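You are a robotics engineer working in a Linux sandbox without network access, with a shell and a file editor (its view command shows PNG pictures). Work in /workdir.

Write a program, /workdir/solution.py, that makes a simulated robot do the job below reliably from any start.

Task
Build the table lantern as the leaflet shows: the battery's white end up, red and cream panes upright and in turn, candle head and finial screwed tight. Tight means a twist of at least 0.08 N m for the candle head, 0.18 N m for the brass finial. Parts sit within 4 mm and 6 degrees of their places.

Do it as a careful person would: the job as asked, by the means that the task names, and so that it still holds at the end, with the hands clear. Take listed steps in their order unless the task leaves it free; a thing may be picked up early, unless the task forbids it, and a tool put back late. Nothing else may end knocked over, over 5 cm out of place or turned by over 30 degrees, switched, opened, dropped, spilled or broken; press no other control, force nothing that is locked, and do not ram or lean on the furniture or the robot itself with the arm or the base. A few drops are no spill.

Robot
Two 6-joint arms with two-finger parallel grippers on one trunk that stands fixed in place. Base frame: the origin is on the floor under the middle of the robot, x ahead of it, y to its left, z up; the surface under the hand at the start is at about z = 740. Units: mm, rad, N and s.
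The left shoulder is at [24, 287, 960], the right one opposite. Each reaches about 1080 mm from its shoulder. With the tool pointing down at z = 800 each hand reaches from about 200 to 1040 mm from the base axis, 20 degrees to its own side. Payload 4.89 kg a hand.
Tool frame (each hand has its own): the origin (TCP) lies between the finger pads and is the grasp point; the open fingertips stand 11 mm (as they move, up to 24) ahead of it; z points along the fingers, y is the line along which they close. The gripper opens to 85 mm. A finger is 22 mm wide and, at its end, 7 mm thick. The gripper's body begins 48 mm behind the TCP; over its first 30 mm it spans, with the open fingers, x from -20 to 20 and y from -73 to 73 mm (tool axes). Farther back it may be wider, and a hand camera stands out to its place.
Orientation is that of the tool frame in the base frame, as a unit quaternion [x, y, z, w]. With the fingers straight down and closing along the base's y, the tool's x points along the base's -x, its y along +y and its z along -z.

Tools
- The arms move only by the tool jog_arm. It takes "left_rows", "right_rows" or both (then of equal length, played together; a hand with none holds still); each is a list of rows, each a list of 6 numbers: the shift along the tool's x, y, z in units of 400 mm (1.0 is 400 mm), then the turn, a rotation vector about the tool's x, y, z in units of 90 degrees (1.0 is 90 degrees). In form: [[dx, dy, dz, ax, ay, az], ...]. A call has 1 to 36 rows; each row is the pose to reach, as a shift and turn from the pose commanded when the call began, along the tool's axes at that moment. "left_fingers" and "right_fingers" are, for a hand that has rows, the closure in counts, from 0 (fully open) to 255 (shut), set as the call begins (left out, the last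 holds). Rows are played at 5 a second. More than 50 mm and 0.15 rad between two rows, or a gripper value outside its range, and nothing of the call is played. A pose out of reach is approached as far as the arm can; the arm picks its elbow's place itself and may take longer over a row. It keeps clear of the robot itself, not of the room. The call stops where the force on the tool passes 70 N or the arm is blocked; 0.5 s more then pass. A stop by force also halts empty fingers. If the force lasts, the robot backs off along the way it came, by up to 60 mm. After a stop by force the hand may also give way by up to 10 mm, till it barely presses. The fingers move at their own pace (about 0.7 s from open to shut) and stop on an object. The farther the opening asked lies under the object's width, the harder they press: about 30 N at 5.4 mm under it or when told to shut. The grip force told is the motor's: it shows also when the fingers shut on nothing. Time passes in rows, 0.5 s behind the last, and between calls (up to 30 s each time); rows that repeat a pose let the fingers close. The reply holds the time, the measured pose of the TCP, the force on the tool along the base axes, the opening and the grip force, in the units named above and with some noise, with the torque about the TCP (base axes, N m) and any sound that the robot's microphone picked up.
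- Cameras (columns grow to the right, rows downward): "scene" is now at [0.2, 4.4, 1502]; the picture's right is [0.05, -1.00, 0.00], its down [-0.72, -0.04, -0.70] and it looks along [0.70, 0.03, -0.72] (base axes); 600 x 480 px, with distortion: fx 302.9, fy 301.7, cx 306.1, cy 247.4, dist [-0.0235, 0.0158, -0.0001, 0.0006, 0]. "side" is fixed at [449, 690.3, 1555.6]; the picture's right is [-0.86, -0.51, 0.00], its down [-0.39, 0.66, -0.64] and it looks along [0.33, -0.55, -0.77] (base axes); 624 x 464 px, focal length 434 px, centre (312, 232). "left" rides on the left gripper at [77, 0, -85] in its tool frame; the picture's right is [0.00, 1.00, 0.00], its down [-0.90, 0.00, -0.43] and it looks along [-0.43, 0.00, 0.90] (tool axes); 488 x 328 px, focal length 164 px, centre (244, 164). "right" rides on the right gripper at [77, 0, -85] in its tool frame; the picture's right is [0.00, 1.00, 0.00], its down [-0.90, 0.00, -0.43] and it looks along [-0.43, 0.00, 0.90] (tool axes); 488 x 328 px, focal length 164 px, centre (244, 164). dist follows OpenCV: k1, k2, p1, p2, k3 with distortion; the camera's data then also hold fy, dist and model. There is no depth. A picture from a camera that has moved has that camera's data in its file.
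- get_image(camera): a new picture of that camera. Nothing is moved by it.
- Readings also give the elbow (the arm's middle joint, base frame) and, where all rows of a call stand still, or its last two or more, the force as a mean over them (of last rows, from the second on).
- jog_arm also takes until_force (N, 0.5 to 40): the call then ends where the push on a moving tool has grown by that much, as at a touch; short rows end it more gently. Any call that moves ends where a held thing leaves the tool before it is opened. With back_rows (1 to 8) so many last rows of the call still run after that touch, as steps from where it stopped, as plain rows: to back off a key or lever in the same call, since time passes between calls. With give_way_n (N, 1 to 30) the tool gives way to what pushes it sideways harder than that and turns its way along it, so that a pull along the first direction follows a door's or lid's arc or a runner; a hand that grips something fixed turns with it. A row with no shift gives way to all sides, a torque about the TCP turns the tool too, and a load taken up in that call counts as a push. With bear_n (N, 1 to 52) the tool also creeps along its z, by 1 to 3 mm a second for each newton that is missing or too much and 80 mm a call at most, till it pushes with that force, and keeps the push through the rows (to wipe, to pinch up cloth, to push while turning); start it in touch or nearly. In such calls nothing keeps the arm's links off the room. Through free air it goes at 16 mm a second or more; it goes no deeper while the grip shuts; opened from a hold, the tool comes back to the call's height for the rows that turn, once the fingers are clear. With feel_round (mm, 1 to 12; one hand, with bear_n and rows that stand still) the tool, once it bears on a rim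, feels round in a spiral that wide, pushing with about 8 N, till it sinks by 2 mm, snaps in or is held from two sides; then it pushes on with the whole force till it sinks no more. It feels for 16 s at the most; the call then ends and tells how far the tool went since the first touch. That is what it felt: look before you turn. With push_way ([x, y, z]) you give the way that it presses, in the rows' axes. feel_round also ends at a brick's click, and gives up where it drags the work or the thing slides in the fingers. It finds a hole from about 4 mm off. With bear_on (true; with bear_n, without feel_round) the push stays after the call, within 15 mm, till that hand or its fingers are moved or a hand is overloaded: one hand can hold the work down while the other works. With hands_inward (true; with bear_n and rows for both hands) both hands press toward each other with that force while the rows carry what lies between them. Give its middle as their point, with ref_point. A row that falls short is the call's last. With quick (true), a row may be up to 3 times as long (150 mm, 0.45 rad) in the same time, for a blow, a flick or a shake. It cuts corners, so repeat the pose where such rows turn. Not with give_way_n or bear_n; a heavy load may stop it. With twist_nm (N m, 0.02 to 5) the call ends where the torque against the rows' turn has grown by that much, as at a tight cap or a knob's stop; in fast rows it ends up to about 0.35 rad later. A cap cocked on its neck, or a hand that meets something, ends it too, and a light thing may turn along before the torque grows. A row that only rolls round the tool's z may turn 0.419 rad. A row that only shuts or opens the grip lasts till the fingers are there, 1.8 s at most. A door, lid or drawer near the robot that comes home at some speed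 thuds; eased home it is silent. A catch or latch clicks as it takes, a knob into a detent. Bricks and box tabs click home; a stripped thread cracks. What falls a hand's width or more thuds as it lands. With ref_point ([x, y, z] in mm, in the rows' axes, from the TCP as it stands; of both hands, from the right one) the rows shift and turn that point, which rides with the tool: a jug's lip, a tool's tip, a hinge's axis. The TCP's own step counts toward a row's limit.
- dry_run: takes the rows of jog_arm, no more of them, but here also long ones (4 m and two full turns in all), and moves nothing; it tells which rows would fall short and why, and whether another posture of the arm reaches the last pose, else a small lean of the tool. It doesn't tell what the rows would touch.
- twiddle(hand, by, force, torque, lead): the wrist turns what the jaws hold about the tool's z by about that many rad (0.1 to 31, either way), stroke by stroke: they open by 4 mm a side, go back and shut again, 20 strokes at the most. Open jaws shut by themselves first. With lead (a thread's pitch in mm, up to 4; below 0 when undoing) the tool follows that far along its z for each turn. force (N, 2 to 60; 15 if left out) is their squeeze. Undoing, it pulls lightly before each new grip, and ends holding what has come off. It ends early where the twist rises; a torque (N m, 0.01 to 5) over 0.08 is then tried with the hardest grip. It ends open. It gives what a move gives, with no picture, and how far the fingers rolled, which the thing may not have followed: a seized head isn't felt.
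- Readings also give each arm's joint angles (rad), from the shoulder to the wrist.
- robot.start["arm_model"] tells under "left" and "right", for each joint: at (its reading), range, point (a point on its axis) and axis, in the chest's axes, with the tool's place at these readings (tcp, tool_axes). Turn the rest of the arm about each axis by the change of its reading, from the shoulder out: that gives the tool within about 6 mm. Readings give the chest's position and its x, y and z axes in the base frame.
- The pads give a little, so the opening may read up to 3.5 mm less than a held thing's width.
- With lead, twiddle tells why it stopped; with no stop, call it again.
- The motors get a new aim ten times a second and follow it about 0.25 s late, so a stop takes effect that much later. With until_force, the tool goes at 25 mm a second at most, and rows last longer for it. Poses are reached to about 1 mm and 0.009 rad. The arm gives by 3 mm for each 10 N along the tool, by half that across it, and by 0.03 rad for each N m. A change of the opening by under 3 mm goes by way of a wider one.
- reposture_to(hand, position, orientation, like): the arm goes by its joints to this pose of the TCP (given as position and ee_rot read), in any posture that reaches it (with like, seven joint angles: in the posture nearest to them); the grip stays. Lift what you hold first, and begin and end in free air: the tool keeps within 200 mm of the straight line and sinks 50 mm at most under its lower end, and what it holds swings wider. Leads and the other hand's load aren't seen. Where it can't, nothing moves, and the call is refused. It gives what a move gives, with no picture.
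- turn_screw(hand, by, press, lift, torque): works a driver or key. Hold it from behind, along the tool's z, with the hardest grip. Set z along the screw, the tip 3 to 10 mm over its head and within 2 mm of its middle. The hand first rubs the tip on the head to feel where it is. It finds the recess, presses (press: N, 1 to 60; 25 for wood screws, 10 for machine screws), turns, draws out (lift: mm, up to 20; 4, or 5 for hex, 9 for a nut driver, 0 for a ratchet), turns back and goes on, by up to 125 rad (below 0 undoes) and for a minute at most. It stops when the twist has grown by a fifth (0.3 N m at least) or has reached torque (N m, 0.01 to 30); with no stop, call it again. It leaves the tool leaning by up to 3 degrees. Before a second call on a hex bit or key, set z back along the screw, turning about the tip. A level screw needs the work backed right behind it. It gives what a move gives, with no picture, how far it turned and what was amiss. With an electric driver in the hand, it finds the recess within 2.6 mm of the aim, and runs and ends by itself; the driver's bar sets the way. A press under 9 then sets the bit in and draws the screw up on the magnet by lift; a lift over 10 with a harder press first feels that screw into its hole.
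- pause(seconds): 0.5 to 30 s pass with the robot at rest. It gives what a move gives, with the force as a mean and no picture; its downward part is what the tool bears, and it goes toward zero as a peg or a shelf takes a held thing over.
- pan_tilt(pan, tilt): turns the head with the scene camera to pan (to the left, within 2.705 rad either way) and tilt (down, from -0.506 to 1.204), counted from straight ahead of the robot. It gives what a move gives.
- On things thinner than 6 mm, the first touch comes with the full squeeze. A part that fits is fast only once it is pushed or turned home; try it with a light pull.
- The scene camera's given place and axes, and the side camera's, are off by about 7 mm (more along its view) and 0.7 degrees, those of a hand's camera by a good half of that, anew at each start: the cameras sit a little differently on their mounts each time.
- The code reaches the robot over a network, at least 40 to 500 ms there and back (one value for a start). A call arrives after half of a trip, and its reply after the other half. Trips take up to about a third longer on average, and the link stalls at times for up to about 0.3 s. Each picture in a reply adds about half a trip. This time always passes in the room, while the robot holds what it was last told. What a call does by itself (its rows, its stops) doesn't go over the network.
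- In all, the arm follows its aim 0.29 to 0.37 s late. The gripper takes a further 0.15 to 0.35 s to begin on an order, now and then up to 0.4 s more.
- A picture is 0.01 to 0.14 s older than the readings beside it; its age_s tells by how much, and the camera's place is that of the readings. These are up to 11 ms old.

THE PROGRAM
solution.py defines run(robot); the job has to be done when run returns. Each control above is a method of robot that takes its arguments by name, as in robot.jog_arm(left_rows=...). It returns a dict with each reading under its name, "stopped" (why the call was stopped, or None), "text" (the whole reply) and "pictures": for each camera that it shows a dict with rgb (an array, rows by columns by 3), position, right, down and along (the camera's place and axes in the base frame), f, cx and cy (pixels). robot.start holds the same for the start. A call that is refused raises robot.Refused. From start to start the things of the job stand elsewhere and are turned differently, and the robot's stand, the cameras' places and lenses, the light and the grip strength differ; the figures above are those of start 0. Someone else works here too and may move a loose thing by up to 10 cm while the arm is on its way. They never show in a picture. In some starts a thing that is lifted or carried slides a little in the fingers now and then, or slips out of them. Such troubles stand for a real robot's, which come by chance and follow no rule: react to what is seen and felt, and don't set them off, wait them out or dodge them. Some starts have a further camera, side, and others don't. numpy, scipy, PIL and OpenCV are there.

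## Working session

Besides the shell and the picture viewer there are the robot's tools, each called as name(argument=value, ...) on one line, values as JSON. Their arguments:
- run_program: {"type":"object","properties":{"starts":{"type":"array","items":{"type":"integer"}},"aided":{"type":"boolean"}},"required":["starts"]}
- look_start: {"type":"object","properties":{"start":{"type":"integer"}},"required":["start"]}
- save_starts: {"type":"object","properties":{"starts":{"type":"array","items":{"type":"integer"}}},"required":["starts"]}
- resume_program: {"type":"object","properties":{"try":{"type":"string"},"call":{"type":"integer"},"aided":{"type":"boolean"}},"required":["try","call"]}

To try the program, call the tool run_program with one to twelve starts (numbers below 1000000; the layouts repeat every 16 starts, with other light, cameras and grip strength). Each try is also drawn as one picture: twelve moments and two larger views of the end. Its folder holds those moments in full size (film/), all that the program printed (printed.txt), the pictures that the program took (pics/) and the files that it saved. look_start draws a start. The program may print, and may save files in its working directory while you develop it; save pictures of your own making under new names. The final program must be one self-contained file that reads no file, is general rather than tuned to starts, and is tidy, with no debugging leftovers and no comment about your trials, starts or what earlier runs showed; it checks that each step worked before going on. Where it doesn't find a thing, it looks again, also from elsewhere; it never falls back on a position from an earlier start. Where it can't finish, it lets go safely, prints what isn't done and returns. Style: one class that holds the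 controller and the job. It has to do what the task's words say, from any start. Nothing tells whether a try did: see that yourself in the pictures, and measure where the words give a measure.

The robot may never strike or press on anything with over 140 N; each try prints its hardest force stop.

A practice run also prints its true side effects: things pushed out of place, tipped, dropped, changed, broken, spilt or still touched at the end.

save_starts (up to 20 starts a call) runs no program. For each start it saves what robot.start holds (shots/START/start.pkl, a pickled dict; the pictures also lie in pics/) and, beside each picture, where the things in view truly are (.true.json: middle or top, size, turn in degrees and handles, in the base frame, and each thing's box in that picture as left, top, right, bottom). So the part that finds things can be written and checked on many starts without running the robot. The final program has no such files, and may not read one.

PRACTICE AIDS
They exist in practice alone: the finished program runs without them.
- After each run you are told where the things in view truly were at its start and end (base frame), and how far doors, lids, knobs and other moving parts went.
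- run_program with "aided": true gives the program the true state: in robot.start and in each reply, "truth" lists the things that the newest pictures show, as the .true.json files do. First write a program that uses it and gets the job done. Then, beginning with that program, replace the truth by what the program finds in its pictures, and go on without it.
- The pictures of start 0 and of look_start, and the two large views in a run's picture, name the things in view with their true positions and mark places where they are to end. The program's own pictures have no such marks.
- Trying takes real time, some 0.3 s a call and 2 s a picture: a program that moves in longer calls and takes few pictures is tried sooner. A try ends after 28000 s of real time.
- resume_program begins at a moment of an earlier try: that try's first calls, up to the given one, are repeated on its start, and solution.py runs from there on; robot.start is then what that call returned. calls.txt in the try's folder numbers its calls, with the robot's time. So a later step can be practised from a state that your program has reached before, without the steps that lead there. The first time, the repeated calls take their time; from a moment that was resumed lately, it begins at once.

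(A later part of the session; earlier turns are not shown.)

run_program(starts=[27,28,29,30,31,32,33,34,35,36,37,38], aided=true)

```text
start 27: the program ran to its end; ended at 1773 s after 705 calls; force stops 0; side effects: none; picture: runs/025_start27/film.png
truly, at the start (base frame, mm): lantern base middle [871.0, 55.0, 772.0], turned -168.0 degrees; lantern post middle [891.0, 420.0, 817.0], turned 166.0 degrees; red lantern pane middle [931.0, -141.0, 808.0], turned -3.0 degrees; lantern post middle [873.0, 352.0, 817.0], turned 166.0 degrees; cream lantern pane middle [926.0, -246.0, 808.0], turned -3.0 degrees; lantern post middle [856.0, 284.0, 817.0], turned 166.0 degrees; red lantern pane middle [929.0, -176.0, 808.0], turned -3.0 degrees; lantern post middle [943.0, 406.0, 817.0], turned 166.0 degrees; cream lantern pane middle [924.0, -281.0, 808.0], turned -3.0 degrees; lantern post middle [926.0, 338.0, 817.0], turned 166.0 degrees; red lantern pane middle [927.0, -211.0, 808.0], turned -3.0 degrees; lantern post middle [908.0, 271.0, 817.0], turned 166.0 degrees; cream lantern pane middle [922.0, -316.0, 808.0], turned -3.0 degrees; blue battery middle [731.0, 525.0, 764.0], turned 29.0 degrees; frosted chimney middle [694.0, -100.0, 790.0], turned 36.0 degrees; lantern crown middle [724.0, 297.0, 779.0], turned -89.0 degrees
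truly, at the end (base frame, mm): lantern base middle [694.0, 37.0, 772.0], turned -154.0 degrees; lantern post middle [636.0, 77.0, 821.0], turned 146.0 degrees; red lantern pane middle [729.0, 89.0, 828.0], turned -34.0 degrees; lantern post middle [700.0, 108.0, 821.0], turned 86.0 degrees; cream lantern pane middle [667.0, 93.0, 828.0], turned 26.0 degrees; lantern post middle [757.0, 68.0, 821.0], turned 26.0 degrees; red lantern pane middle [632.0, 42.0, 828.0], turned 86.0 degrees; lantern post middle [752.0, -2.0, 821.0], turned -34.0 degrees; cream lantern pane middle [660.0, -14.0, 828.0], turned -33.0 degrees; lantern post middle [689.0, -32.0, 821.0], turned -95.0 degrees; red lantern pane middle [721.0, -18.0, 829.0], turned 27.0 degrees; lantern post middle [631.0, 6.0, 821.0], turned -154.0 degrees; cream lantern pane middle [756.0, 32.0, 829.0], turned 86.0 degrees; blue battery middle [694.0, 37.0, 797.0], turned 10.0 degrees; frosted chimney middle [694.0, 37.0, 816.0], turned 47.0 degrees; lantern crown middle [693.0, 38.0, 921.0], turned -96.0 degrees
the finial has moved; looking again
The lantern is built.
DONE 705 cpu 249

start 28: the program ran to its end; ended at 2168 s after 715 calls; force stops 0; side effects: none; picture: runs/025_start28/film.png
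truly, at the start (base frame, mm): lantern base middle [774.0, 234.0, 772.0], turned 3.0 degrees; lantern post middle [769.0, 618.0, 817.0], turned -179.0 degrees; red lantern pane middle [779.0, 32.0, 808.0], turned 17.0 degrees; lantern post middle [769.0, 548.0, 817.0], turned -179.0 degrees; cream lantern pane middle [809.0, -68.0, 808.0], turned 17.0 degrees; lantern post middle [770.0, 478.0, 817.0], turned -179.0 degrees; red lantern pane middle [789.0, -1.0, 808.0], turned 17.0 degrees; lantern post middle [823.0, 619.0, 817.0], turned -179.0 degrees; cream lantern pane middle [820.0, -102.0, 808.0], turned 17.0 degrees; lantern post middle [823.0, 549.0, 817.0], turned -179.0 degrees; red lantern pane middle [799.0, -35.0, 808.0], turned 17.0 degrees; lantern post middle [824.0, 479.0, 817.0], turned -179.0 degrees; cream lantern pane middle [830.0, -135.0, 808.0], turned 17.0 degrees; blue battery middle [832.0, 378.0, 764.0], turned -76.0 degrees; frosted chimney middle [621.0, 163.0, 790.0], turned -70.0 degrees; lantern crown middle [598.0, 465.0, 779.0], turned -88.0 degrees
truly, at the end (base frame, mm): lantern base middle [623.0, 22.0, 772.0], turned -24.0 degrees; lantern post middle [616.0, 92.0, 821.0], turned 95.0 degrees; red lantern pane middle [685.0, 29.0, 828.0], turned 95.0 degrees; lantern post middle [680.0, 63.0, 821.0], turned 36.0 degrees; cream lantern pane middle [649.0, 79.0, 828.0], turned -25.0 degrees; lantern post middle [687.0, -7.0, 821.0], turned -25.0 degrees; red lantern pane middle [587.0, 73.0, 828.0], turned 35.0 degrees; lantern post middle [630.0, -47.0, 821.0], turned -85.0 degrees; cream lantern pane middle [561.0, 17.0, 828.0], turned 96.0 degrees; lantern post middle [566.0, -18.0, 821.0], turned -144.0 degrees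; red lantern pane middle [597.0, -34.0, 828.0], turned -25.0 degrees; lantern post middle [559.0, 51.0, 821.0], turned 155.0 degrees; cream lantern pane middle [660.0, -28.0, 828.0], turned 35.0 degrees; blue battery middle [623.0, 22.0, 797.0], turned -150.0 degrees; frosted chimney middle [623.0, 22.0, 816.0], turned -79.0 degrees; lantern crown middle [623.0, 23.0, 921.0], turned -143.0 degrees
the battery slipped out of the fingers; looking again
The lantern is built.
DONE 715 cpu 292

start 29: the program ran to its end; ended at 1729 s after 632 calls; force stops 0; side effects: none; picture: runs/025_start29/film.png
truly, at the start (base frame, mm): lantern base middle [790.0, 136.0, 772.0], turned 158.0 degrees; lantern post middle [834.0, 437.0, 817.0], turned -178.0 degrees; red lantern pane middle [888.0, -42.0, 808.0], turned -16.0 degrees; lantern post middle [837.0, 367.0, 817.0], turned -178.0 degrees; cream lantern pane middle [859.0, -143.0, 808.0], turned -16.0 degrees; lantern post middle [840.0, 297.0, 817.0], turned -178.0 degrees; red lantern pane middle [878.0, -76.0, 808.0], turned -16.0 degrees; lantern post middle [888.0, 440.0, 817.0], turned -178.0 degrees; cream lantern pane middle [850.0, -177.0, 808.0], turned -16.0 degrees; lantern post middle [891.0, 370.0, 817.0], turned -178.0 degrees; red lantern pane middle [869.0, -110.0, 808.0], turned -16.0 degrees; lantern post middle [894.0, 300.0, 817.0], turned -178.0 degrees; cream lantern pane middle [840.0, -211.0, 808.0], turned -16.0 degrees; blue battery middle [968.0, 458.0, 764.0], turned -47.0 degrees; frosted chimney middle [626.0, 87.0, 790.0], turned 2.0 degrees; lantern crown middle [677.0, 403.0, 779.0], turned -79.0 degrees
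truly, at the end (base frame, mm): lantern base middle [741.0, 80.0, 772.0], turned 154.0 degrees; lantern post middle [736.0, 150.0, 821.0], turned 94.0 degrees; red lantern pane middle [803.0, 85.0, 828.0], turned -86.0 degrees; lantern post middle [799.0, 120.0, 821.0], turned 34.0 degrees; cream lantern pane middle [768.0, 137.0, 828.0], turned -26.0 degrees; lantern post middle [804.0, 49.0, 821.0], turned -26.0 degrees; red lantern pane middle [707.0, 132.0, 828.0], turned 34.0 degrees; lantern post middle [746.0, 10.0, 821.0], turned -86.0 degrees; cream lantern pane middle [679.0, 77.0, 828.0], turned 94.0 degrees; lantern post middle [684.0, 41.0, 821.0], turned -146.0 degrees; red lantern pane middle [714.0, 24.0, 829.0], turned -26.0 degrees; lantern post middle [678.0, 111.0, 821.0], turned 154.0 degrees; cream lantern pane middle [776.0, 28.0, 828.0], turned 34.0 degrees; blue battery middle [741.0, 80.0, 797.0], turned -42.0 degrees; frosted chimney middle [741.0, 80.0, 816.0], turned -5.0 degrees; lantern crown middle [741.0, 80.0, 921.0], turned -88.0 degrees
The lantern is built.
DONE 632 cpu 241

start 30: the program ran to its end; ended at 1641 s after 620 calls; force stops 0; side effects: none; picture: runs/025_start30/film.png
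truly, at the start (base frame, mm): lantern base middle [840.0, 105.0, 772.0], turned 176.0 degrees; lantern post middle [887.0, 417.0, 817.0], turned -177.0 degrees; red lantern pane middle [936.0, -96.0, 808.0], turned -12.0 degrees; lantern post middle [890.0, 348.0, 817.0], turned -177.0 degrees; cream lantern pane middle [915.0, -198.0, 808.0], turned -12.0 degrees; lantern post middle [894.0, 278.0, 817.0], turned -177.0 degrees; red lantern pane middle [929.0, -130.0, 808.0], turned -12.0 degrees; lantern post middle [941.0, 420.0, 817.0], turned -177.0 degrees; cream lantern pane middle [907.0, -232.0, 808.0], turned -12.0 degrees; lantern post middle [944.0, 350.0, 817.0], turned -177.0 degrees; red lantern pane middle [922.0, -164.0, 808.0], turned -12.0 degrees; lantern post middle [948.0, 280.0, 817.0], turned -177.0 degrees; cream lantern pane middle [900.0, -267.0, 808.0], turned -12.0 degrees; blue battery middle [677.0, 555.0, 764.0], turned 98.0 degrees; frosted chimney middle [632.0, 155.0, 790.0], turned -96.0 degrees; lantern crown middle [728.0, 363.0, 779.0], turned 179.0 degrees
truly, at the end (base frame, mm): lantern base middle [700.0, 30.0, 772.0], turned 147.0 degrees; lantern post middle [704.0, 100.0, 821.0], turned 87.0 degrees; red lantern pane middle [763.0, 26.0, 829.0], turned 87.0 degrees; lantern post middle [763.0, 62.0, 821.0], turned 27.0 degrees; cream lantern pane middle [735.0, 82.0, 828.0], turned -32.0 degrees; lantern post middle [759.0, -8.0, 821.0], turned -34.0 degrees; red lantern pane middle [673.0, 86.0, 829.0], turned 27.0 degrees; lantern post middle [697.0, -39.0, 821.0], turned -93.0 degrees; cream lantern pane middle [638.0, 34.0, 828.0], turned 87.0 degrees; lantern post middle [638.0, -1.0, 821.0], turned -153.0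 degrees; red lantern pane middle [667.0, -22.0, 828.0], turned -33.0 degrees; lantern post middle [642.0, 68.0, 821.0], turned 147.0 degrees; cream lantern pane middle [728.0, -25.0, 829.0], turned 27.0 degrees; blue battery middle [700.0, 30.0, 797.0], turned 33.0 degrees; frosted chimney middle [700.0, 29.0, 816.0], turned -99.0 degrees; lantern crown middle [700.0, 30.0, 921.0], turned 144.0 degrees
The lantern is built.
DONE 620 cpu 227

start 31: the program ran to its end; ended at 1654 s after 593 calls; force stops 0; side effects: none; picture: runs/025_start31/film.png
truly, at the start (base frame, mm): lantern base middle [771.0, 184.0, 772.0], turned -177.0 degrees; lantern post middle [815.0, 508.0, 817.0], turned -175.0 degrees; red lantern pane middle [794.0, 58.0, 808.0], turned 4.0 degrees; lantern post middle [821.0, 438.0, 817.0], turned -175.0 degrees; cream lantern pane middle [801.0, -47.0, 808.0], turned 4.0 degrees; lantern post middle [826.0, 369.0, 817.0], turned -175.0 degrees; red lantern pane middle [796.0, 23.0, 808.0], turned 4.0 degrees; lantern post middle [869.0, 512.0, 817.0], turned -175.0 degrees; cream lantern pane middle [804.0, -82.0, 808.0], turned 4.0 degrees; lantern post middle [875.0, 443.0, 817.0], turned -175.0 degrees; red lantern pane middle [799.0, -12.0, 808.0], turned 4.0 degrees; lantern post middle [880.0, 373.0, 817.0], turned -175.0 degrees; cream lantern pane middle [806.0, -117.0, 808.0], turned 4.0 degrees; blue battery middle [634.0, 534.0, 764.0], turned -97.0 degrees; frosted chimney middle [618.0, 67.0, 790.0], turned -68.0 degrees; lantern crown middle [665.0, 382.0, 779.0], turned -174.0 degrees
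truly, at the end (base frame, mm): lantern base middle [650.0, 105.0, 772.0], turned 152.0 degrees; lantern post middle [647.0, 175.0, 821.0], turned 92.0 degrees; red lantern pane middle [712.0, 107.0, 829.0], turned -89.0 degrees; lantern post middle [709.0, 142.0, 821.0], turned 32.0 degrees; cream lantern pane middle [680.0, 159.0, 828.0], turned -29.0 degrees; lantern post middle [711.0, 72.0, 821.0], turned -28.0 degrees; red lantern pane middle [617.0, 157.0, 829.0], turned 32.0 degrees; lantern post middle [652.0, 35.0, 821.0], turned -89.0 degrees; cream lantern pane middle [588.0, 103.0, 828.0], turned 91.0 degrees; lantern post middle [591.0, 68.0, 821.0], turned -149.0 degrees; red lantern pane middle [621.0, 50.0, 828.0], turned -29.0 degrees; lantern post middle [588.0, 138.0, 821.0], turned 152.0 degrees; cream lantern pane middle [682.0, 52.0, 828.0], turned 32.0 degrees; blue battery middle [650.0, 105.0, 797.0], turned -155.0 degrees; frosted chimney middle [650.0, 105.0, 816.0], turned -51.0 degrees; lantern crown middle [650.0, 105.0, 921.0], turned 150.0 degrees
The lantern is built.
DONE 593 cpu 236

start 32: the program ran to its end; ended at 1745 s after 618 calls; force stops 0; side effects: none; picture: runs/025_start32/film.png
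truly, at the start (base frame, mm): lantern base middle [824.0, 188.0, 772.0], turned 15.0 degrees; lantern post middle [831.0, 492.0, 817.0], turned 179.0 degrees; red lantern pane middle [857.0, 36.0, 808.0], turned -2.0 degrees; lantern post middle [829.0, 422.0, 817.0], turned 179.0 degrees; cream lantern pane middle [853.0, -69.0, 808.0], turned -2.0 degrees; lantern post middle [828.0, 352.0, 817.0], turned 179.0 degrees; red lantern pane middle [856.0, 1.0, 808.0], turned -2.0 degrees; lantern post middle [885.0, 490.0, 817.0], turned 179.0 degrees; cream lantern pane middle [852.0, -104.0, 808.0], turned -2.0 degrees; lantern post middle [883.0, 420.0, 817.0], turned 179.0 degrees; red lantern pane middle [855.0, -34.0, 808.0], turned -2.0 degrees; lantern post middle [882.0, 350.0, 817.0], turned 179.0 degrees; cream lantern pane middle [851.0, -139.0, 808.0], turned -2.0 degrees; blue battery middle [986.0, 447.0, 764.0], turned -65.0 degrees; frosted chimney middle [614.0, 111.0, 790.0], turned 4.0 degrees; lantern crown middle [652.0, 407.0, 779.0], turned -94.0 degrees
truly, at the end (base frame, mm): lantern base middle [663.0, -18.0, 772.0], turned -29.0 degrees; lantern post middle [661.0, 52.0, 821.0], turned 91.0 degrees; red lantern pane middle [725.0, -16.0, 829.0], turned -88.0 degrees; lantern post middle [723.0, 18.0, 821.0], turned 31.0 degrees; cream lantern pane middle [693.0, 37.0, 828.0], turned -28.0 degrees; lantern post middle [724.0, -52.0, 821.0], turned -29.0 degrees; red lantern pane middle [631.0, 35.0, 829.0], turned 31.0 degrees; lantern post middle [664.0, -88.0, 821.0], turned -89.0 degrees; cream lantern pane middle [601.0, -19.0, 828.0], turned 91.0 degrees; lantern post middle [603.0, -54.0, 821.0], turned -149.0 degrees; red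 lantern pane middle [633.0, -72.0, 828.0], turned -29.0 degrees; lantern post middle [602.0, 16.0, 821.0], turned 151.0 degrees; cream lantern pane middle [695.0, -71.0, 829.0], turned 31.0 degrees; blue battery middle [663.0, -17.0, 797.0], turned -38.0 degrees; frosted chimney middle [663.0, -17.0, 816.0], turned -10.0 degrees; lantern crown middle [663.0, -18.0, 921.0], turned -151.0 degrees
The lantern is built.
DONE 618 cpu 232

start 33: the program ran to its end; ended at 1671 s after 593 calls; force stops 0; side effects: none; picture: runs/025_start33/film.png
truly, at the start (base frame, mm): lantern base middle [664.0, 50.0, 772.0], turned 105.0 degrees; lantern post middle [796.0, 359.0, 817.0], turned 172.0 degrees; red lantern pane middle [800.0, -130.0, 808.0], turned 10.0 degrees; lantern post middle [786.0, 290.0, 817.0], turned 172.0 degrees; cream lantern pane middle [818.0, -233.0, 808.0], turned 10.0 degrees; lantern post middle [775.0, 220.0, 817.0], turned 172.0 degrees; red lantern pane middle [806.0, -164.0, 808.0], turned 10.0 degrees; lantern post middle [849.0, 351.0, 817.0], turned 172.0 degrees; cream lantern pane middle [824.0, -267.0, 808.0], turned 10.0 degrees; lantern post middle [839.0, 282.0, 817.0], turned 172.0 degrees; red lantern pane middle [812.0, -199.0, 808.0], turned 10.0 degrees; lantern post middle [829.0, 212.0, 817.0], turned 172.0 degrees; cream lantern pane middle [830.0, -302.0, 808.0], turned 10.0 degrees; blue battery middle [749.0, 432.0, 764.0], turned 3.0 degrees; frosted chimney middle [598.0, -125.0, 790.0], turned 60.0 degrees; lantern crown middle [603.0, 286.0, 779.0], turned -177.0 degrees
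truly, at the end (base frame, mm): lantern base middle [669.0, 48.0, 772.0], turned 88.0 degrees; lantern post middle [672.0, 118.0, 821.0], turned 88.0 degrees; red lantern pane middle [732.0, 45.0, 828.0], turned 89.0 degrees; lantern post middle [731.0, 81.0, 821.0], turned 28.0 degrees; cream lantern pane middle [703.0, 101.0, 829.0], turned -32.0 degrees; lantern post middle [729.0, 11.0, 821.0], turned -32.0 degrees; red lantern pane middle [640.0, 103.0, 828.0], turned 27.0 degrees; lantern post middle [667.0, -22.0, 821.0], turned -92.0 degrees; cream lantern pane middle [607.0, 51.0, 828.0], turned 89.0 degrees; lantern post middle [608.0, 15.0, 821.0], turned -152.0 degrees; red lantern pane middle [637.0, -5.0, 828.0], turned -32.0 degrees; lantern post middle [610.0, 86.0, 821.0], turned 148.0 degrees; cream lantern pane middle [698.0, -8.0, 828.0], turned 28.0 degrees; blue battery middle [669.0, 49.0, 797.0], turned -90.0 degrees; frosted chimney middle [669.0, 47.0, 816.0], turned 73.0 degrees; lantern crown middle [670.0, 48.0, 921.0], turned 147.0 degrees
The lantern is built.
DONE 593 cpu 220

start 34: the program ran to its end; ended at 1745 s after 668 calls; force stops 0; side effects: none; picture: runs/025_start34/film.png
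truly, at the start (base frame, mm): lantern base middle [836.0, 143.0, 772.0], turned -92.0 degrees; lantern post middle [870.0, 507.0, 817.0], turned 179.0 degrees; red lantern pane middle [924.0, -12.0, 808.0], turned -3.0 degrees; lantern post middle [869.0, 437.0, 817.0], turned 179.0 degrees; cream lantern pane middle [918.0, -117.0, 808.0], turned -3.0 degrees; lantern post middle [868.0, 367.0, 817.0], turned 179.0 degrees; red lantern pane middle [922.0, -47.0, 808.0], turned -3.0 degrees; lantern post middle [924.0, 506.0, 817.0], turned 179.0 degrees; cream lantern pane middle [917.0, -152.0, 808.0], turned -3.0 degrees; lantern post middle [923.0, 436.0, 817.0], turned 179.0 degrees; red lantern pane middle [920.0, -82.0, 808.0], turned -3.0 degrees; lantern post middle [922.0, 366.0, 817.0], turned 179.0 degrees; cream lantern pane middle [915.0, -186.0, 808.0], turned -3.0 degrees; blue battery middle [596.0, 182.0, 764.0], turned 72.0 degrees; frosted chimney middle [699.0, 228.0, 790.0], turned -69.0 degrees; lantern crown middle [706.0, 383.0, 779.0], turned -99.0 degrees
truly, at the end (base frame, mm): lantern base middle [699.0, 57.0, 772.0], turned -86.0 degrees; lantern post middle [694.0, 127.0, 821.0], turned 93.0 degrees; red lantern pane middle [761.0, 61.0, 828.0], turned -87.0 degrees; lantern post middle [757.0, 96.0, 821.0], turned 33.0 degrees; cream lantern pane middle [726.0, 113.0, 828.0], turned -27.0 degrees; lantern post middle [762.0, 26.0, 821.0], turned -27.0 degrees; red lantern pane middle [665.0, 110.0, 829.0], turned 33.0 degrees; lantern post middle [703.0, -12.0, 821.0], turned -87.0 degrees; cream lantern pane middle [637.0, 54.0, 828.0], turned 93.0 degrees; lantern post middle [640.0, 19.0, 821.0], turned -146.0 degrees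; red lantern pane middle [671.0, 2.0, 828.0], turned -27.0 degrees; lantern post middle [636.0, 88.0, 821.0], turned 153.0 degrees; cream lantern pane middle [733.0, 6.0, 828.0], turned 33.0 degrees; blue battery middle [699.0, 58.0, 797.0], turned 60.0 degrees; frosted chimney middle [699.0, 57.0, 816.0], turned -80.0 degrees; lantern crown middle [699.0, 58.0, 921.0], turned -148.0 degrees
the finial has moved; looking again
the finial is not where it was; looking again
The lantern is built.
DONE 668 cpu 290

start 35: the program ran to its end; ended at 1772 s after 664 calls; force stops 0; side effects: none; picture: runs/025_start35/film.png
truly, at the start (base frame, mm): lantern base middle [776.0, 104.0, 772.0], turned 90.0 degrees; lantern post middle [791.0, 394.0, 817.0], turned 178.0 degrees; red lantern pane middle [774.0, -61.0, 808.0], turned 1.0 degrees; lantern post middle [788.0, 325.0, 817.0], turned 178.0 degrees; cream lantern pane middle [776.0, -166.0, 808.0], turned 1.0 degrees; lantern post middle [785.0, 255.0, 817.0], turned 178.0 degrees; red lantern pane middle [774.0, -96.0, 808.0], turned 1.0 degrees; lantern post middle [845.0, 392.0, 817.0], turned 178.0 degrees; cream lantern pane middle [776.0, -201.0, 808.0], turned 1.0 degrees; lantern post middle [842.0, 322.0, 817.0], turned 178.0 degrees; red lantern pane middle [775.0, -131.0, 808.0], turned 1.0 degrees; lantern post middle [839.0, 252.0, 817.0], turned 178.0 degrees; cream lantern pane middle [777.0, -236.0, 808.0], turned 1.0 degrees; blue battery middle [845.0, 522.0, 764.0], turned 139.0 degrees; frosted chimney middle [607.0, 1.0, 790.0], turned 162.0 degrees; lantern crown middle [644.0, 329.0, 779.0], turned -98.0 degrees
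truly, at the end (base frame, mm): lantern base middle [667.0, 55.0, 772.0], turned 96.0 degrees; lantern post middle [660.0, 125.0, 821.0], turned 95.0 degrees; red lantern pane middle [729.0, 62.0, 828.0], turned -84.0 degrees; lantern post middle [723.0, 97.0, 821.0], turned 35.0 degrees; cream lantern pane middle [692.0, 112.0, 829.0], turned -24.0 degrees; lantern post middle [731.0, 27.0, 821.0], turned -24.0 degrees; red lantern pane middle [631.0, 105.0, 828.0], turned 35.0 degrees; lantern post middle [675.0, -14.0, 821.0], turned -85.0 degrees; cream lantern pane middle [606.0, 49.0, 828.0], turned 96.0 degrees; lantern post middle [611.0, 14.0, 821.0], turned -145.0 degrees; red lantern pane middle [643.0, -2.0, 828.0], turned -24.0 degrees; lantern post middle [604.0, 83.0, 821.0], turned 156.0 degrees; cream lantern pane middle [703.0, 5.0, 828.0], turned 36.0 degrees; blue battery middle [667.0, 55.0, 797.0], turned 98.0 degrees; frosted chimney middle [668.0, 54.0, 816.0], turned 168.0 degrees; lantern crown middle [667.0, 55.0, 921.0], turned -146.0 degrees
The lantern is built.
DONE 664 cpu 240

start 36: the program ran to its end; ended at 1060 s after 347 calls; force stops 0; side effects: none; picture: runs/025_start36/film.png
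truly, at the start (base frame, mm): lantern base middle [807.0, 262.0, 772.0], turned -90.0 degrees; lantern post middle [798.0, 574.0, 817.0], turned -175.0 degrees; red lantern pane middle [869.0, 67.0, 808.0], turned -5.0 degrees; lantern post middle [805.0, 505.0, 817.0], turned -175.0 degrees; cream lantern pane middle [859.0, -37.0, 808.0], turned -5.0 degrees; lantern post middle [811.0, 435.0, 817.0], turned -175.0 degrees; red lantern pane middle [866.0, 33.0, 808.0], turned -5.0 degrees; lantern post middle [852.0, 580.0, 817.0], turned -175.0 degrees; cream lantern pane middle [856.0, -72.0, 808.0], turned -5.0 degrees; lantern post middle [858.0, 510.0, 817.0], turned -175.0 degrees; red lantern pane middle [862.0, -2.0, 808.0], turned -5.0 degrees; lantern post middle [865.0, 440.0, 817.0], turned -175.0 degrees; cream lantern pane middle [852.0, -107.0, 808.0], turned -5.0 degrees; blue battery middle [913.0, 692.0, 764.0], turned 148.0 degrees; frosted chimney middle [591.0, 204.0, 790.0], turned 166.0 degrees; lantern crown middle [651.0, 502.0, 779.0], turned -96.0 degrees
truly, at the end (base frame, mm): lantern base middle [654.0, 77.0, 772.0], turned -91.0 degrees; lantern post middle [798.0, 575.0, 817.0], turned -175.0 degrees; red lantern pane middle [869.0, 67.0, 808.0], turned -5.0 degrees; lantern post middle [804.0, 505.0, 817.0], turned -175.0 degrees; cream lantern pane middle [859.0, -37.0, 808.0], turned -5.0 degrees; lantern post middle [811.0, 435.0, 817.0], turned -175.0 degrees; red lantern pane middle [866.0, 33.0, 808.0], turned -5.0 degrees; lantern post middle [852.0, 580.0, 817.0], turned -175.0 degrees; cream lantern pane middle [856.0, -72.0, 808.0], turned -5.0 degrees; lantern post middle [858.0, 510.0, 817.0], turned -175.0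 degrees; red lantern pane middle [862.0, -2.0, 808.0], turned -5.0 degrees; lantern post middle [865.0, 441.0, 817.0], turned -175.0 degrees; cream lantern pane middle [852.0, -107.0, 808.0], turned -5.0 degrees; blue battery middle [655.0, 77.0, 797.0], turned 104.0 degrees; frosted chimney middle [605.0, 286.0, 790.0], turned -113.0 degrees; lantern crown middle [651.0, 502.0, 779.0], turned -96.0 degrees
the chimney slipped out of the fingers; looking again
Not finished: the chimney was not found. Not set in: 1 x chimney, 6 x post, 6 x pane, 1 x crown, 1 x roof, 1 x finial.
DONE 347 cpu 240

start 37: the program ran to its end; ended at 2223 s after 832 calls; force stops 0; side effects: none; picture: runs/025_start37/film.png
truly, at the start (base frame, mm): lantern base middle [782.0, 278.0, 772.0], turned -91.0 degrees; lantern post middle [847.0, 612.0, 817.0], turned -176.0 degrees; red lantern pane middle [855.0, 52.0, 808.0], turned 3.0 degrees; lantern post middle [852.0, 542.0, 817.0], turned -176.0 degrees; cream lantern pane middle [860.0, -53.0, 808.0], turned 3.0 degrees; lantern post middle [856.0, 473.0, 817.0], turned -176.0 degrees; red lantern pane middle [857.0, 17.0, 808.0], turned 3.0 degrees; lantern post middle [901.0, 616.0, 817.0], turned -176.0 degrees; cream lantern pane middle [862.0, -88.0, 808.0], turned 3.0 degrees; lantern post middle [906.0, 546.0, 817.0], turned -176.0 degrees; red lantern pane middle [859.0, -18.0, 808.0], turned 3.0 degrees; lantern post middle [910.0, 476.0, 817.0], turned -176.0 degrees; cream lantern pane middle [864.0, -123.0, 808.0], turned 3.0 degrees; blue battery middle [577.0, 452.0, 764.0], turned 58.0 degrees; frosted chimney middle [586.0, 341.0, 790.0], turned 43.0 degrees; lantern crown middle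 [701.0, 504.0, 779.0], turned -86.0 degrees
truly, at the end (base frame, mm): lantern base middle [650.0, 119.0, 772.0], turned -85.0 degrees; lantern post middle [643.0, 188.0, 821.0], turned 95.0 degrees; red lantern pane middle [712.0, 125.0, 828.0], turned -84.0 degrees; lantern post middle [707.0, 159.0, 821.0], turned 35.0 degrees; cream lantern pane middle [676.0, 175.0, 828.0], turned -24.0 degrees; lantern post middle [714.0, 89.0, 821.0], turned -25.0 degrees; red lantern pane middle [614.0, 169.0, 828.0], turned 36.0 degrees; lantern post middle [657.0, 49.0, 821.0], turned -85.0 degrees; cream lantern pane middle [588.0, 113.0, 828.0], turned 96.0 degrees; lantern post middle [593.0, 78.0, 821.0], turned -144.0 degrees; red lantern pane middle [624.0, 63.0, 828.0], turned -24.0 degrees; lantern post middle [587.0, 148.0, 821.0], turned 155.0 degrees; cream lantern pane middle [686.0, 68.0, 829.0], turned 35.0 degrees; blue battery middle [651.0, 119.0, 797.0], turned 18.0 degrees; frosted chimney middle [651.0, 119.0, 816.0], turned 33.0 degrees; lantern crown middle [650.0, 119.0, 921.0], turned -147.0 degrees
the candle head has moved; looking again
the post slipped out of the fingers; looking again
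the post slipped out of the fingers; looking again
the pane slipped out of the fingers; looking again
The lantern is built.
DONE 832 cpu 421

start 38: the program ran to its end; ended at 704 s after 244 calls; force stops 0; side effects: none; picture: runs/025_start38/film.png
truly, at the start (base frame, mm): lantern base middle [829.0, 259.0, 772.0], turned -102.0 degrees; lantern post middle [818.0, 562.0, 817.0], turned 175.0 degrees; red lantern pane middle [828.0, 103.0, 808.0], turned 21.0 degrees; lantern post middle [813.0, 493.0, 817.0], turned 175.0 degrees; cream lantern pane middle [866.0, 5.0, 808.0], turned 21.0 degrees; lantern post middle [807.0, 423.0, 817.0], turned 175.0 degrees; red lantern pane middle [841.0, 71.0, 808.0], turned 21.0 degrees; lantern post middle [872.0, 558.0, 817.0], turned 175.0 degrees; cream lantern pane middle [878.0, -27.0, 808.0], turned 21.0 degrees; lantern post middle [867.0, 488.0, 817.0], turned 175.0 degrees; red lantern pane middle [853.0, 38.0, 808.0], turned 21.0 degrees; lantern post middle [861.0, 419.0, 817.0], turned 175.0 degrees; cream lantern pane middle [891.0, -60.0, 808.0], turned 21.0 degrees; blue battery middle [865.0, 646.0, 764.0], turned 111.0 degrees; frosted chimney middle [653.0, 135.0, 790.0], turned -112.0 degrees; lantern crown middle [627.0, 489.0, 779.0], turned -89.0 degrees
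truly, at the end (base frame, mm): lantern base middle [676.0, -6.0, 772.0], turned -146.0 degrees; lantern post middle [818.0, 562.0, 817.0], turned 175.0 degrees; red lantern pane middle [828.0, 103.0, 808.0], turned 21.0 degrees; lantern post middle [813.0, 493.0, 817.0], turned 175.0 degrees; cream lantern pane middle [866.0, 5.0, 808.0], turned 21.0 degrees; lantern post middle [807.0, 423.0, 817.0], turned 175.0 degrees; red lantern pane middle [841.0, 71.0, 808.0], turned 21.0 degrees; lantern post middle [872.0, 558.0, 817.0], turned 175.0 degrees; cream lantern pane middle [878.0, -27.0, 808.0], turned 21.0 degrees; lantern post middle [867.0, 488.0, 817.0], turned 175.0 degrees; red lantern pane middle [853.0, 38.0, 808.0], turned 21.0 degrees; lantern post middle [861.0, 419.0, 817.0], turned 175.0 degrees; cream lantern pane middle [891.0, -60.0, 808.0], turned 21.0 degrees; blue battery middle [590.0, 625.0, 764.0], turned -138.0 degrees; frosted chimney middle [653.0, 135.0, 790.0], turned -112.0 degrees; lantern crown middle [627.0, 489.0, 779.0], turned -89.0 degrees
the battery slipped out of the fingers; looking again
the battery slipped out of the fingers; looking again
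the left arm finds no clear way; looking again
Not finished: row 1 steps farther than a row can; nothing moved. Not set in: 1 x battery, 1 x candle head, 1 x chimney, 6 x post, 6 x pane, 1 x crown, 1 x roof, 1 x finial.
The hands could not be parked: row 1 steps farther than a row can; nothing moved.
DONE 244 cpu 167
```

```bash
cd /workdir; sed -n '/slipped/,$p' runs/025_start38/log.txt | grep -v candidate | cut -c1-210 | head -120
```

```text
the battery slipped out of the fingers; looking again
[142] MARK mishap 142 t 397.2
[151]   loose battery (752.8,251.9,740.0 y0.0 l0.0) s0.38 n91 0.33 False 0.55
[151]   loose battery (752.4,257.3,746.9 y66.3 l90.0) s0.90 n96 1.08 False 1.53
[151]   loose battery (747.3,235.8,740.0 y93.9 l0.0) s0.49 n91 0.34 False 0.66
[151]   loose battery (738.7,226.3,746.9 y-114.0 l90.0) s0.68 n98 0.79 False 1.14
[151]   loose battery (750.3,251.7,788.0 y-180.0 l180.0) s0.51 n90 0.04 False 0.47
[151]   loose battery (733.2,213.2,746.9 y-113.5 l90.0) s0.81 n96 0.21 False 0.85
[151]   loose battery (744.7,235.1,788.0 y-86.2 l180.0) s0.53 n90 0.15 False 0.56
[151]   loose battery (759.3,269.4,763.2 y58.5 l113.2) s0.52 n100 0.26 False 0.63
[151]   loose battery (674.8,-4.5,772.2 y-25.9 l1.9) s0.61 n73 0.0 True 0.6
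[151]   loose battery (864.6,644.7,740.0 y-0.0 l0.0) s0.00 n0 0.09 True 0.16
[158]   loose battery (742.5,235.4,740.0 y-0.0 l0.0) s0.51 n116 0.54 False 0.83
[158]   loose battery (752.4,257.3,746.9 y-113.5 l90.0) s0.94 n115 0.99 False 1.53
[158]   loose battery (750.7,253.4,746.6 y123.3 l43.4) s0.58 n121 0.73 False 1.02
[158]   loose battery (742.1,235.2,728.6 y105.2 l5.7) s0.61 n109 0.86 False 1.14
[158]   loose battery (743.2,234.8,788.0 y-180.0 l180.0) s0.48 n114 -0.04 False 0.42
[158]   loose battery (733.1,212.8,746.9 y66.5 l90.0) s0.82 n115 0.25 False 0.9
[158]   loose battery (741.0,230.3,784.4 y-53.3 l147.0) s0.62 n119 -0.02 False 0.55
[158]   loose battery (743.0,234.0,788.0 y-74.7 l180.0) s0.50 n114 0.04 False 0.47
[158]   loose battery (675.1,-5.1,772.5 y-25.9 l1.7) s0.61 n31 0.2 True 0.65
[158]   loose battery (864.3,644.6,740.0 y0.0 l2.9) s1.00 n14 0.09 True 0.64
[158] FOUND battery (752.4,257.3,746.9 y-113.5 l90.0) s0.94 n115 (752.4,257.3,746.9 y-113.5 l90.0) False
[158] plan battery 1 108 False
[158] plan battery 108 108 ('left', '(-3.9,19.4,41.3 y101.3 l120.0)', '(700.6,359.5,766.7 y-33.5 l150.0)', 19)
[158] plan battery 1 1 ('left', '(-3.4,17.0,35.0 y-78.7 l90.0)', '(738.4,225.2,764.2 y-113.5 l180.0)', 17)
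[161]   track battery (751.9,257.7,746.9 y-112.9 l90.0) s0.95 n41 [-0.5   0.41]
[163]   track battery (751.7,257.0,746.9 y-113.0 l90.0) s0.95 n53 [-0.15 -0.66]
[169]   gripped 14.1 28.0 [1.2, -1.1, 2.4]
[177]     < jog_arm stopped in row 9 (left hand): touch
[177]   put down True (735.1,336.2,747.0 y147.4 l89.8) [0.9, 0.7, -0.7]
[188]   loose battery (734.7,335.4,746.9 y146.7 l90.0) s0.90 n116 0.93 False 1.45
[188]   loose battery (706.2,354.0,746.9 y147.0 l90.0) s0.73 n116 0.88 False 1.26
[188]   loose battery (694.1,362.0,746.9 y-33.2 l90.0) s0.79 n115 0.29 False 0.91
[188]   loose battery (734.6,335.4,746.9 y-33.3 l90.0) s0.90 n116 0.9 False 1.43
[188]   loose battery (751.7,257.0,746.8 y-113.6 l90.1) s0.00 n119 0.0 True 0.1
[188] FOUND battery (734.7,335.4,746.9 y146.7 l90.0) s0.90 n116 (734.7,335.4,746.9 y146.7 l90.0) False
[188] plan battery 1 108 ('left', '(-3.9,-19.4,41.3 y-101.3 l120.0)', '(700.1,358.1,766.7 y-33.3 l150.0)', 19)
[191]   track battery (734.2,335.4,746.9 y146.2 l90.0) s0.93 n49 [-0.44 -0.02]
[193]   track battery (734.6,335.1,746.9 y146.5 l90.0) s0.88 n52 [ 0.39 -0.32]
[198]   gripped 13.9 27.8 [1.0, -0.6, -0.1]
[201]     < jog_arm stopped in row 8 (left hand): the held thing left the tool; the commanded pose is now the measured one
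the battery slipped out of the fingers; looking again
[201] MARK mishap 201 t 581.6
[210]   loose battery (656.4,375.9,740.0 y0.0 l0.0) s0.43 n108 0.1 False 0.45
[210]   loose battery (685.0,368.1,746.9 y154.7 l90.0) s0.91 n110 1.08 False 1.56
[210]   loose battery (681.7,368.0,739.1 y-28.6 l44.7) s0.57 n115 0.77 False 1.05
[210]   loose battery (660.0,378.7,788.0 y-180.0 l180.0) s0.44 n106 0.02 False 0.4
[210]   loose battery (640.9,388.9,746.9 y-25.1 l90.0) s0.81 n110 0.3 False 0.93
[210]   loose battery (651.3,392.8,770.2 y150.7 l126.4) s0.54 n113 0.17 False 0.6
[210]   loose battery (675.6,-4.7,772.4 y-26.2 l8.6) s0.86 n11 0.09 True 0.53
[210]   loose battery (734.7,335.5,746.7 y149.9 l91.5) s0.07 n109 0.0 True 0.16
[210] FOUND battery (685.0,368.1,746.9 y154.7 l90.0) s0.91 n110 (685.0,368.1,746.9 y154.7 l90.0) False
[210] plan battery 1 108 ('left', '(-11.0,-16.5,27.3 y-123.8 l120.0)', '(660.3,379.7,766.7 y-25.3 l150.0)', 76)
[213]   track battery (684.5,368.1,746.9 y154.6 l90.0) s0.91 n50 [-0.49  0.01]
[215]   track battery (685.5,367.9,746.9 y154.7 l90.0) s0.85 n53 [ 0.97 -0.23]
[220]   gripped 14.2 28.2 [0.2, -0.3, 1.3]
[226]   in hand 0.0 0.84 [0.83 0.87] pinch [ 0.06 -0.13 -0.17] foot [ 0.06 -0.13 -0.17] [-0.01 -0.01  0.  ]
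[228]     < jog_arm stopped in row 8 (left hand): touch
[228]   put down True (590.5,624.5,739.6 y-99.8 l0.3) [0.6, 0.2, 0.6]
the left arm finds no clear way; looking again
[230] MARK mishap 230 t 666.8
[241] TROUBLE Traceback (most recent call last):
  File "solution.py", line 1842, in work
    self.build()
    ~~~~~~~~~~^^
  File "solution.py", line 1819, in build
    self.persist(self.install, self.parts[kind], shift(z=height))
    ~~~~~~~~~~~~^^^^^^^^^^^^^^^^^^^^^^^^^^^^^^^^^^^^^^^^^^^^^^^^^
  File "solution.py", line 1902, in persist
    LanternBuilder.persist(self, step, part, place)
    ~~~~~~~~~~~~~~~~~~~~~~^^^^^^^^^^^^^^^^^^^^^^^^^
  File "solution.py", line 1774, in persist
    self.recover(part, [self.parts["base"].pose @ place] if step == self.install else [])
    ~~~~~~~~~~~~^^^^^^^^^^^^^^^^^^^^^^^^^^^^^^^^^^^^^^^^^^^^^^^^^^^^^^^^^^^^^^^^^^^^^^^^^
  File "solution.py", line 1798, in recover
    self.search(part, seats)
    ~~~~~~~~~~~^^^^^^^^^^^^^
  File "solution.py", line 1287, in search
    views = self.circle(seen[-1], max(SAFE_HEIGHT, seen[-1][2] + shape.height / 2 + 40))
  File "solution.py", line 1201, in circle
    views.append(self.look_from(hand, max(poses, key=lambda pose: min(self.room(hand, pose, 85, solids), 25) // 5)))
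                 ~~~~~~~~~~~~~~^^^^^^^^^^^^^^^^^^^^^^^^^^^^^^^^^^^^^^^^^^^^^^^^^^^^^^^^^^^^^^^^^^^^^^^^^^^^^^^^^^^^
  File "solution.py", line 1098, in look_from
    self.travel(hand, pose)
    ~~~~~~~~~~~^^^^^^^^^^^^
  File "solution.py", line 1014, in travel
    self.cross(hand, self.reachable(hand, goal))
    ~~~~~~~~~~^^^^^^^^^^^^^^^^^^^^^^^^^^^^^^^^^^
  File "solution.py", line 1041, in cross
    self.glide(hand, *best[2], goal, step=28 if loaded else 45)
    ~~~~~~~~~~^^^^^^^^^^^^^^^^^^^^^^^^^^^^^^^^^^^^^^^^^^^^^^^^^
  File "solution.py", line 961, in glide
    stopped = self.play(hand, poses[1:] + poses[-1:])
  File "solution.py", line 942, in play
    stopped = self.call("jog_arm", **{hand + "_rows": rows}, **options)["stopped"]
              ~~~~~~~~~^^^^^^^^^^^^^^^^^^^^^^^^^^^^^^^^^^^^^^^^^^^^^^^^
  File "solution.py", line 1881, in call
    reply = LanternBuilder.call(self, control, **arguments)
  File "solution.py", line 919, in call
    reply = getattr(self.robot, control)(**arguments)
           ~~~~~~~~~~~~^^
Refused: row 1 steps farther than a row can; nothing moved

Not finished: row 1 steps farther than a row can; nothing moved. Not set in: 1 x battery, 1 x candle head, 1 x chimney, 6 x post, 6 x pane, 1 x crown, 1 x roof, 1 x finial.
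The hands could not be parked: row 1 steps farther than a row can; nothing moved.
DONE 244 cpu 167
```

```bash
cd /workdir; sed -n '/slipped/,$p' runs/025_start36/log.txt | cut -c1-160 | head -70
```

```text
the chimney slipped out of the fingers; looking again
[192] MARK mishap 192 t 558.8
[205]   candidate chimney 0.25 (863.7,320.5,740.0 y-0.0 l0.0) s0.20 n75
[205]   candidate chimney 0.23 (646.8,408.9,740.0 y-0.0 l0.0) s0.37 n108
[205]   candidate chimney 0.21 (514.9,205.7,740.0 y-0.0 l0.0) s0.23 n122
[205]   candidate chimney 0.21 (796.5,58.8,740.0 y-0.0 l0.0) s0.34 n138
[205]   candidate chimney 0.21 (693.2,148.2,740.0 y-0.0 l0.0) s0.18 n113
[205]   loose chimney (646.5,408.7,740.0 y-0.0 l0.0) s0.36 n108 -0.03 False 0.29
[205]   loose chimney (879.5,331.4,755.6 y-171.7 l31.9) s0.33 n70 -0.0 False 0.27
[205]   loose chimney (888.3,311.6,772.8 y-88.1 l87.5) s0.66 n55 0.09 False 0.58
[205]   loose chimney (874.7,403.3,775.6 y177.6 l96.9) s0.31 n63 0.18 False 0.37
[205]   loose chimney (652.9,72.9,766.1 y-31.0 l8.2) s0.36 n89 0.09 True 0.47
[205]   loose chimney (590.6,203.0,740.0 y0.0 l4.4) s0.09 n123 -0.0 True 0.18
[212]   candidate chimney 0.33 (707.9,154.8,740.0 y-0.0 l0.0) s0.27 n147
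[212]   candidate chimney 0.22 (1056.0,272.0,740.0 y-0.0 l0.0) s0.00 n0
[212]   candidate chimney 0.25 (1178.7,296.0,740.0 y-0.0 l0.0) s0.00 n0
[212]   candidate chimney 0.22 (903.2,379.4,740.0 y-0.0 l0.0) s0.22 n153
[212]   candidate chimney 0.24 (925.2,297.1,740.0 y-0.0 l0.0) s0.25 n149
[212]   loose chimney (897.0,322.2,766.3 y139.6 l90.0) s0.86 n145 0.45 False 1.09
[212]   loose chimney (839.5,370.0,740.0 y-83.9 l0.0) s0.23 n160 0.32 False 0.44
[212]   loose chimney (831.2,389.3,767.0 y-27.9 l80.8) s0.23 n150 0.3 False 0.42
[212]   loose chimney (651.7,73.6,766.3 y-31.1 l4.8) s0.52 n27 0.04 True 0.46
[212]   loose chimney (590.7,203.2,740.0 y-0.0 l1.1) s0.09 n69 -0.0 True 0.18
[212] FOUND chimney (897.0,322.2,766.3 y139.6 l90.0) s0.86 n145 (897.0,322.2,766.3 y139.6 l90.0) False
[212] plan chimney 1 108 False
[212] plan chimney 96 108 ('left', '(-1.1,8.2,78.2 y97.5 l105.0)', '(678.3,288.5,774.6 y-40.4 l165.0)', 11)
[212] plan chimney 1 1 ('left', '(-1.1,8.5,15.2 y-82.5 l90.0)', '(885.5,332.0,774.9 y139.6 l180.0)', 34)
[214]   track chimney (897.2,322.4,766.3 y139.3 l90.0) s0.85 n47 [0.14 0.28]
[216]   track chimney (897.0,323.0,766.3 y139.4 l90.0) s0.89 n59 [-0.13  0.61]
[223]   gripped 51.4 30.0 [0.0, -0.3, 0.0]
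[230]     < jog_arm stopped in row 9 (left hand): touch
[230]   put down True (737.9,238.3,766.4 y139.6 l90.0) [0.3, 0.7, -0.2]
[241]   candidate chimney 0.27 (917.5,214.3,740.0 y-0.0 l0.0) s0.21 n153
[241]   candidate chimney 0.25 (940.2,357.0,740.0 y-0.0 l0.0) s0.21 n115
[241]   candidate chimney 0.23 (513.3,312.7,740.0 y-0.0 l0.0) s0.18 n92
[241]   candidate chimney 0.23 (924.8,163.5,740.0 y-0.0 l0.0) s0.23 n115
[241]   candidate chimney 0.22 (923.9,293.8,740.0 y-0.0 l0.0) s0.14 n154
[241]   loose chimney (664.1,304.4,766.3 y-41.0 l90.0) s0.85 n149 0.58 False 1.18
[241]   loose chimney (935.1,300.5,785.0 y0.6 l35.0) s0.17 n123 0.29 False 0.35
[241]   loose chimney (684.1,288.6,839.5 y159.1 l180.0) s0.18 n125 0.36 False 0.42
[241]   loose chimney (897.1,323.0,766.6 y136.8 l90.4) s0.08 n140 -0.05 True 0.17
[241] FOUND chimney (664.1,304.4,766.3 y-41.0 l90.0) s0.85 n149 (739.2,239.1,766.3 y139.0 l90.0) False
[241] plan chimney 1 108 ('left', '(-1.1,-8.2,78.2 y-97.5 l105.0)', '(680.1,290.4,774.6 y-41.0 l165.0)', 11)
[244]   track chimney (739.3,238.7,766.3 y139.0 l90.0) s0.86 n61 [ 0.1  -0.38]
[246]   track chimney (739.2,238.7,766.3 y139.1 l90.0) s0.88 n72 [-0.03  0.  ]
[251]   gripped 52.6 30.1 [0.0, -0.1, 0.1]
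[256]   in hand -0.75 0.69 [0.75 0.85] pinch [ 0.32 -0.13 -1.07] foot [ 0.58 -0.11 -0.12] [-0.07  0.75 -0.  ]
[258]     < jog_arm stopped in row 7 (left hand): touch
[258]   put down True (604.3,285.1,741.2 y79.9 l0.5) [-0.2, -0.1, 0.7]
[268]   candidate chimney 0.5 (604.4,285.2,740.0 y-0.0 l0.0) s0.72 n162
[268]   candidate chimney 0.29 (611.0,168.8,740.0 y-0.0 l0.0) s0.23 n144
[268]   candidate chimney 0.21 (905.4,271.9,740.0 y-0.0 l0.0) s0.07 n71
[268]   candidate chimney 0.2 (652.3,386.9,740.0 y-0.0 l0.0) s0.21 n82
[268]   candidate chimney 0.21 (919.9,309.7,740.0 y-0.0 l0.0) s0.10 n62
[268]   loose chimney (604.4,285.2,740.0 y0.0 l0.0) s0.72 n162 -0.01 False 0.66
[268]   loose chimney (872.8,272.0,830.1 y169.2 l133.1) s0.16 n50 0.49 False 0.46
[268]   loose chimney (868.8,320.2,828.8 y174.3 l131.5) s0.12 n43 0.44 False 0.39
[268]   loose chimney (884.6,352.2,798.3 y-139.9 l106.8) s0.07 n78 0.37 False 0.32
[268]   loose chimney (739.2,238.8,766.2 y142.1 l90.3) s0.01 n156 -0.07 True 0.11
[282]   candidate chimney 0.58 (604.5,285.3,740.0 y-0.0 l0.0) s0.69 n204
[282]   candidate chimney 0.27 (1185.3,810.9,740.0 y-0.0 l0.0) s0.19 n52
[282]   candidate chimney 0.25 (1182.2,-125.7,740.0 y-0.0 l0.0) s0.13 n81
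[282]   candidate chimney 0.26 (1052.7,51.6,740.0 y-0.0 l0.0) s0.25 n26
[282]   candidate chimney 0.23 (1030.9,468.5,740.0 y-0.0 l0.0) s0.25 n27
[282]   loose chimney (604.5,285.4,740.0 y-0.0 l0.0) s0.69 n204 0.01 False 0.65
[282]   loose chimney (1218.4,-305.9,768.9 y127.6 l84.7) s0.25 n68 0.47 False 0.53
[282]   loose chimney (1189.8,-192.2,807.6 y-77.1 l117.5) s0.27 n64 0.39 False 0.49
[282]   loose chimney (1202.0,-263.1,766.3 y-4.2 l90.0) s0.23 n60 0.39 False 0.45
[290]   candidate chimney 0.26 (871.8,-144.1,740.0 y-0.0 l0.0) s0.21 n161
[290]   candidate chimney 0.24 (976.0,7.8,740.0 y-0.0 l0.0) s0.10 n55
```

```bash
cd /workdir; ls runs/025_start38 | head; sed -n '215,250p' runs/025_start38/calls.txt | cut -c1-330
```

```text
calls.txt
film
film.png
log.pkl
log.txt
pics
printed.txt
solution.py
215 629.2 s get_image
216 631.7 s jog_arm
217 632.7 s jog_arm
218 635.8 s jog_arm
219 636.9 s jog_arm
220 638.5 s jog_arm
221 640.4 s jog_arm
222 640.7 s get_image
223 648.7 s jog_arm
224 653.6 s jog_arm
225 655.9 s jog_arm
226 656.1 s get_image
227 660.0 s jog_arm
228 662.5 s jog_arm
229 664.3 s jog_arm
230 666.8 s jog_arm
231 673.9 s jog_arm
232 677.0 s jog_arm
233 682.8 s jog_arm
234 687.6 s jog_arm
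235 691.3 s jog_arm
236 693.1 s jog_arm
237 693.4 s get_image
238 697.6 s jog_arm
239 697.9 s get_image
240 699.7 s jog_arm
241 701.6 s jog_arm
242 703.0 s jog_arm
```

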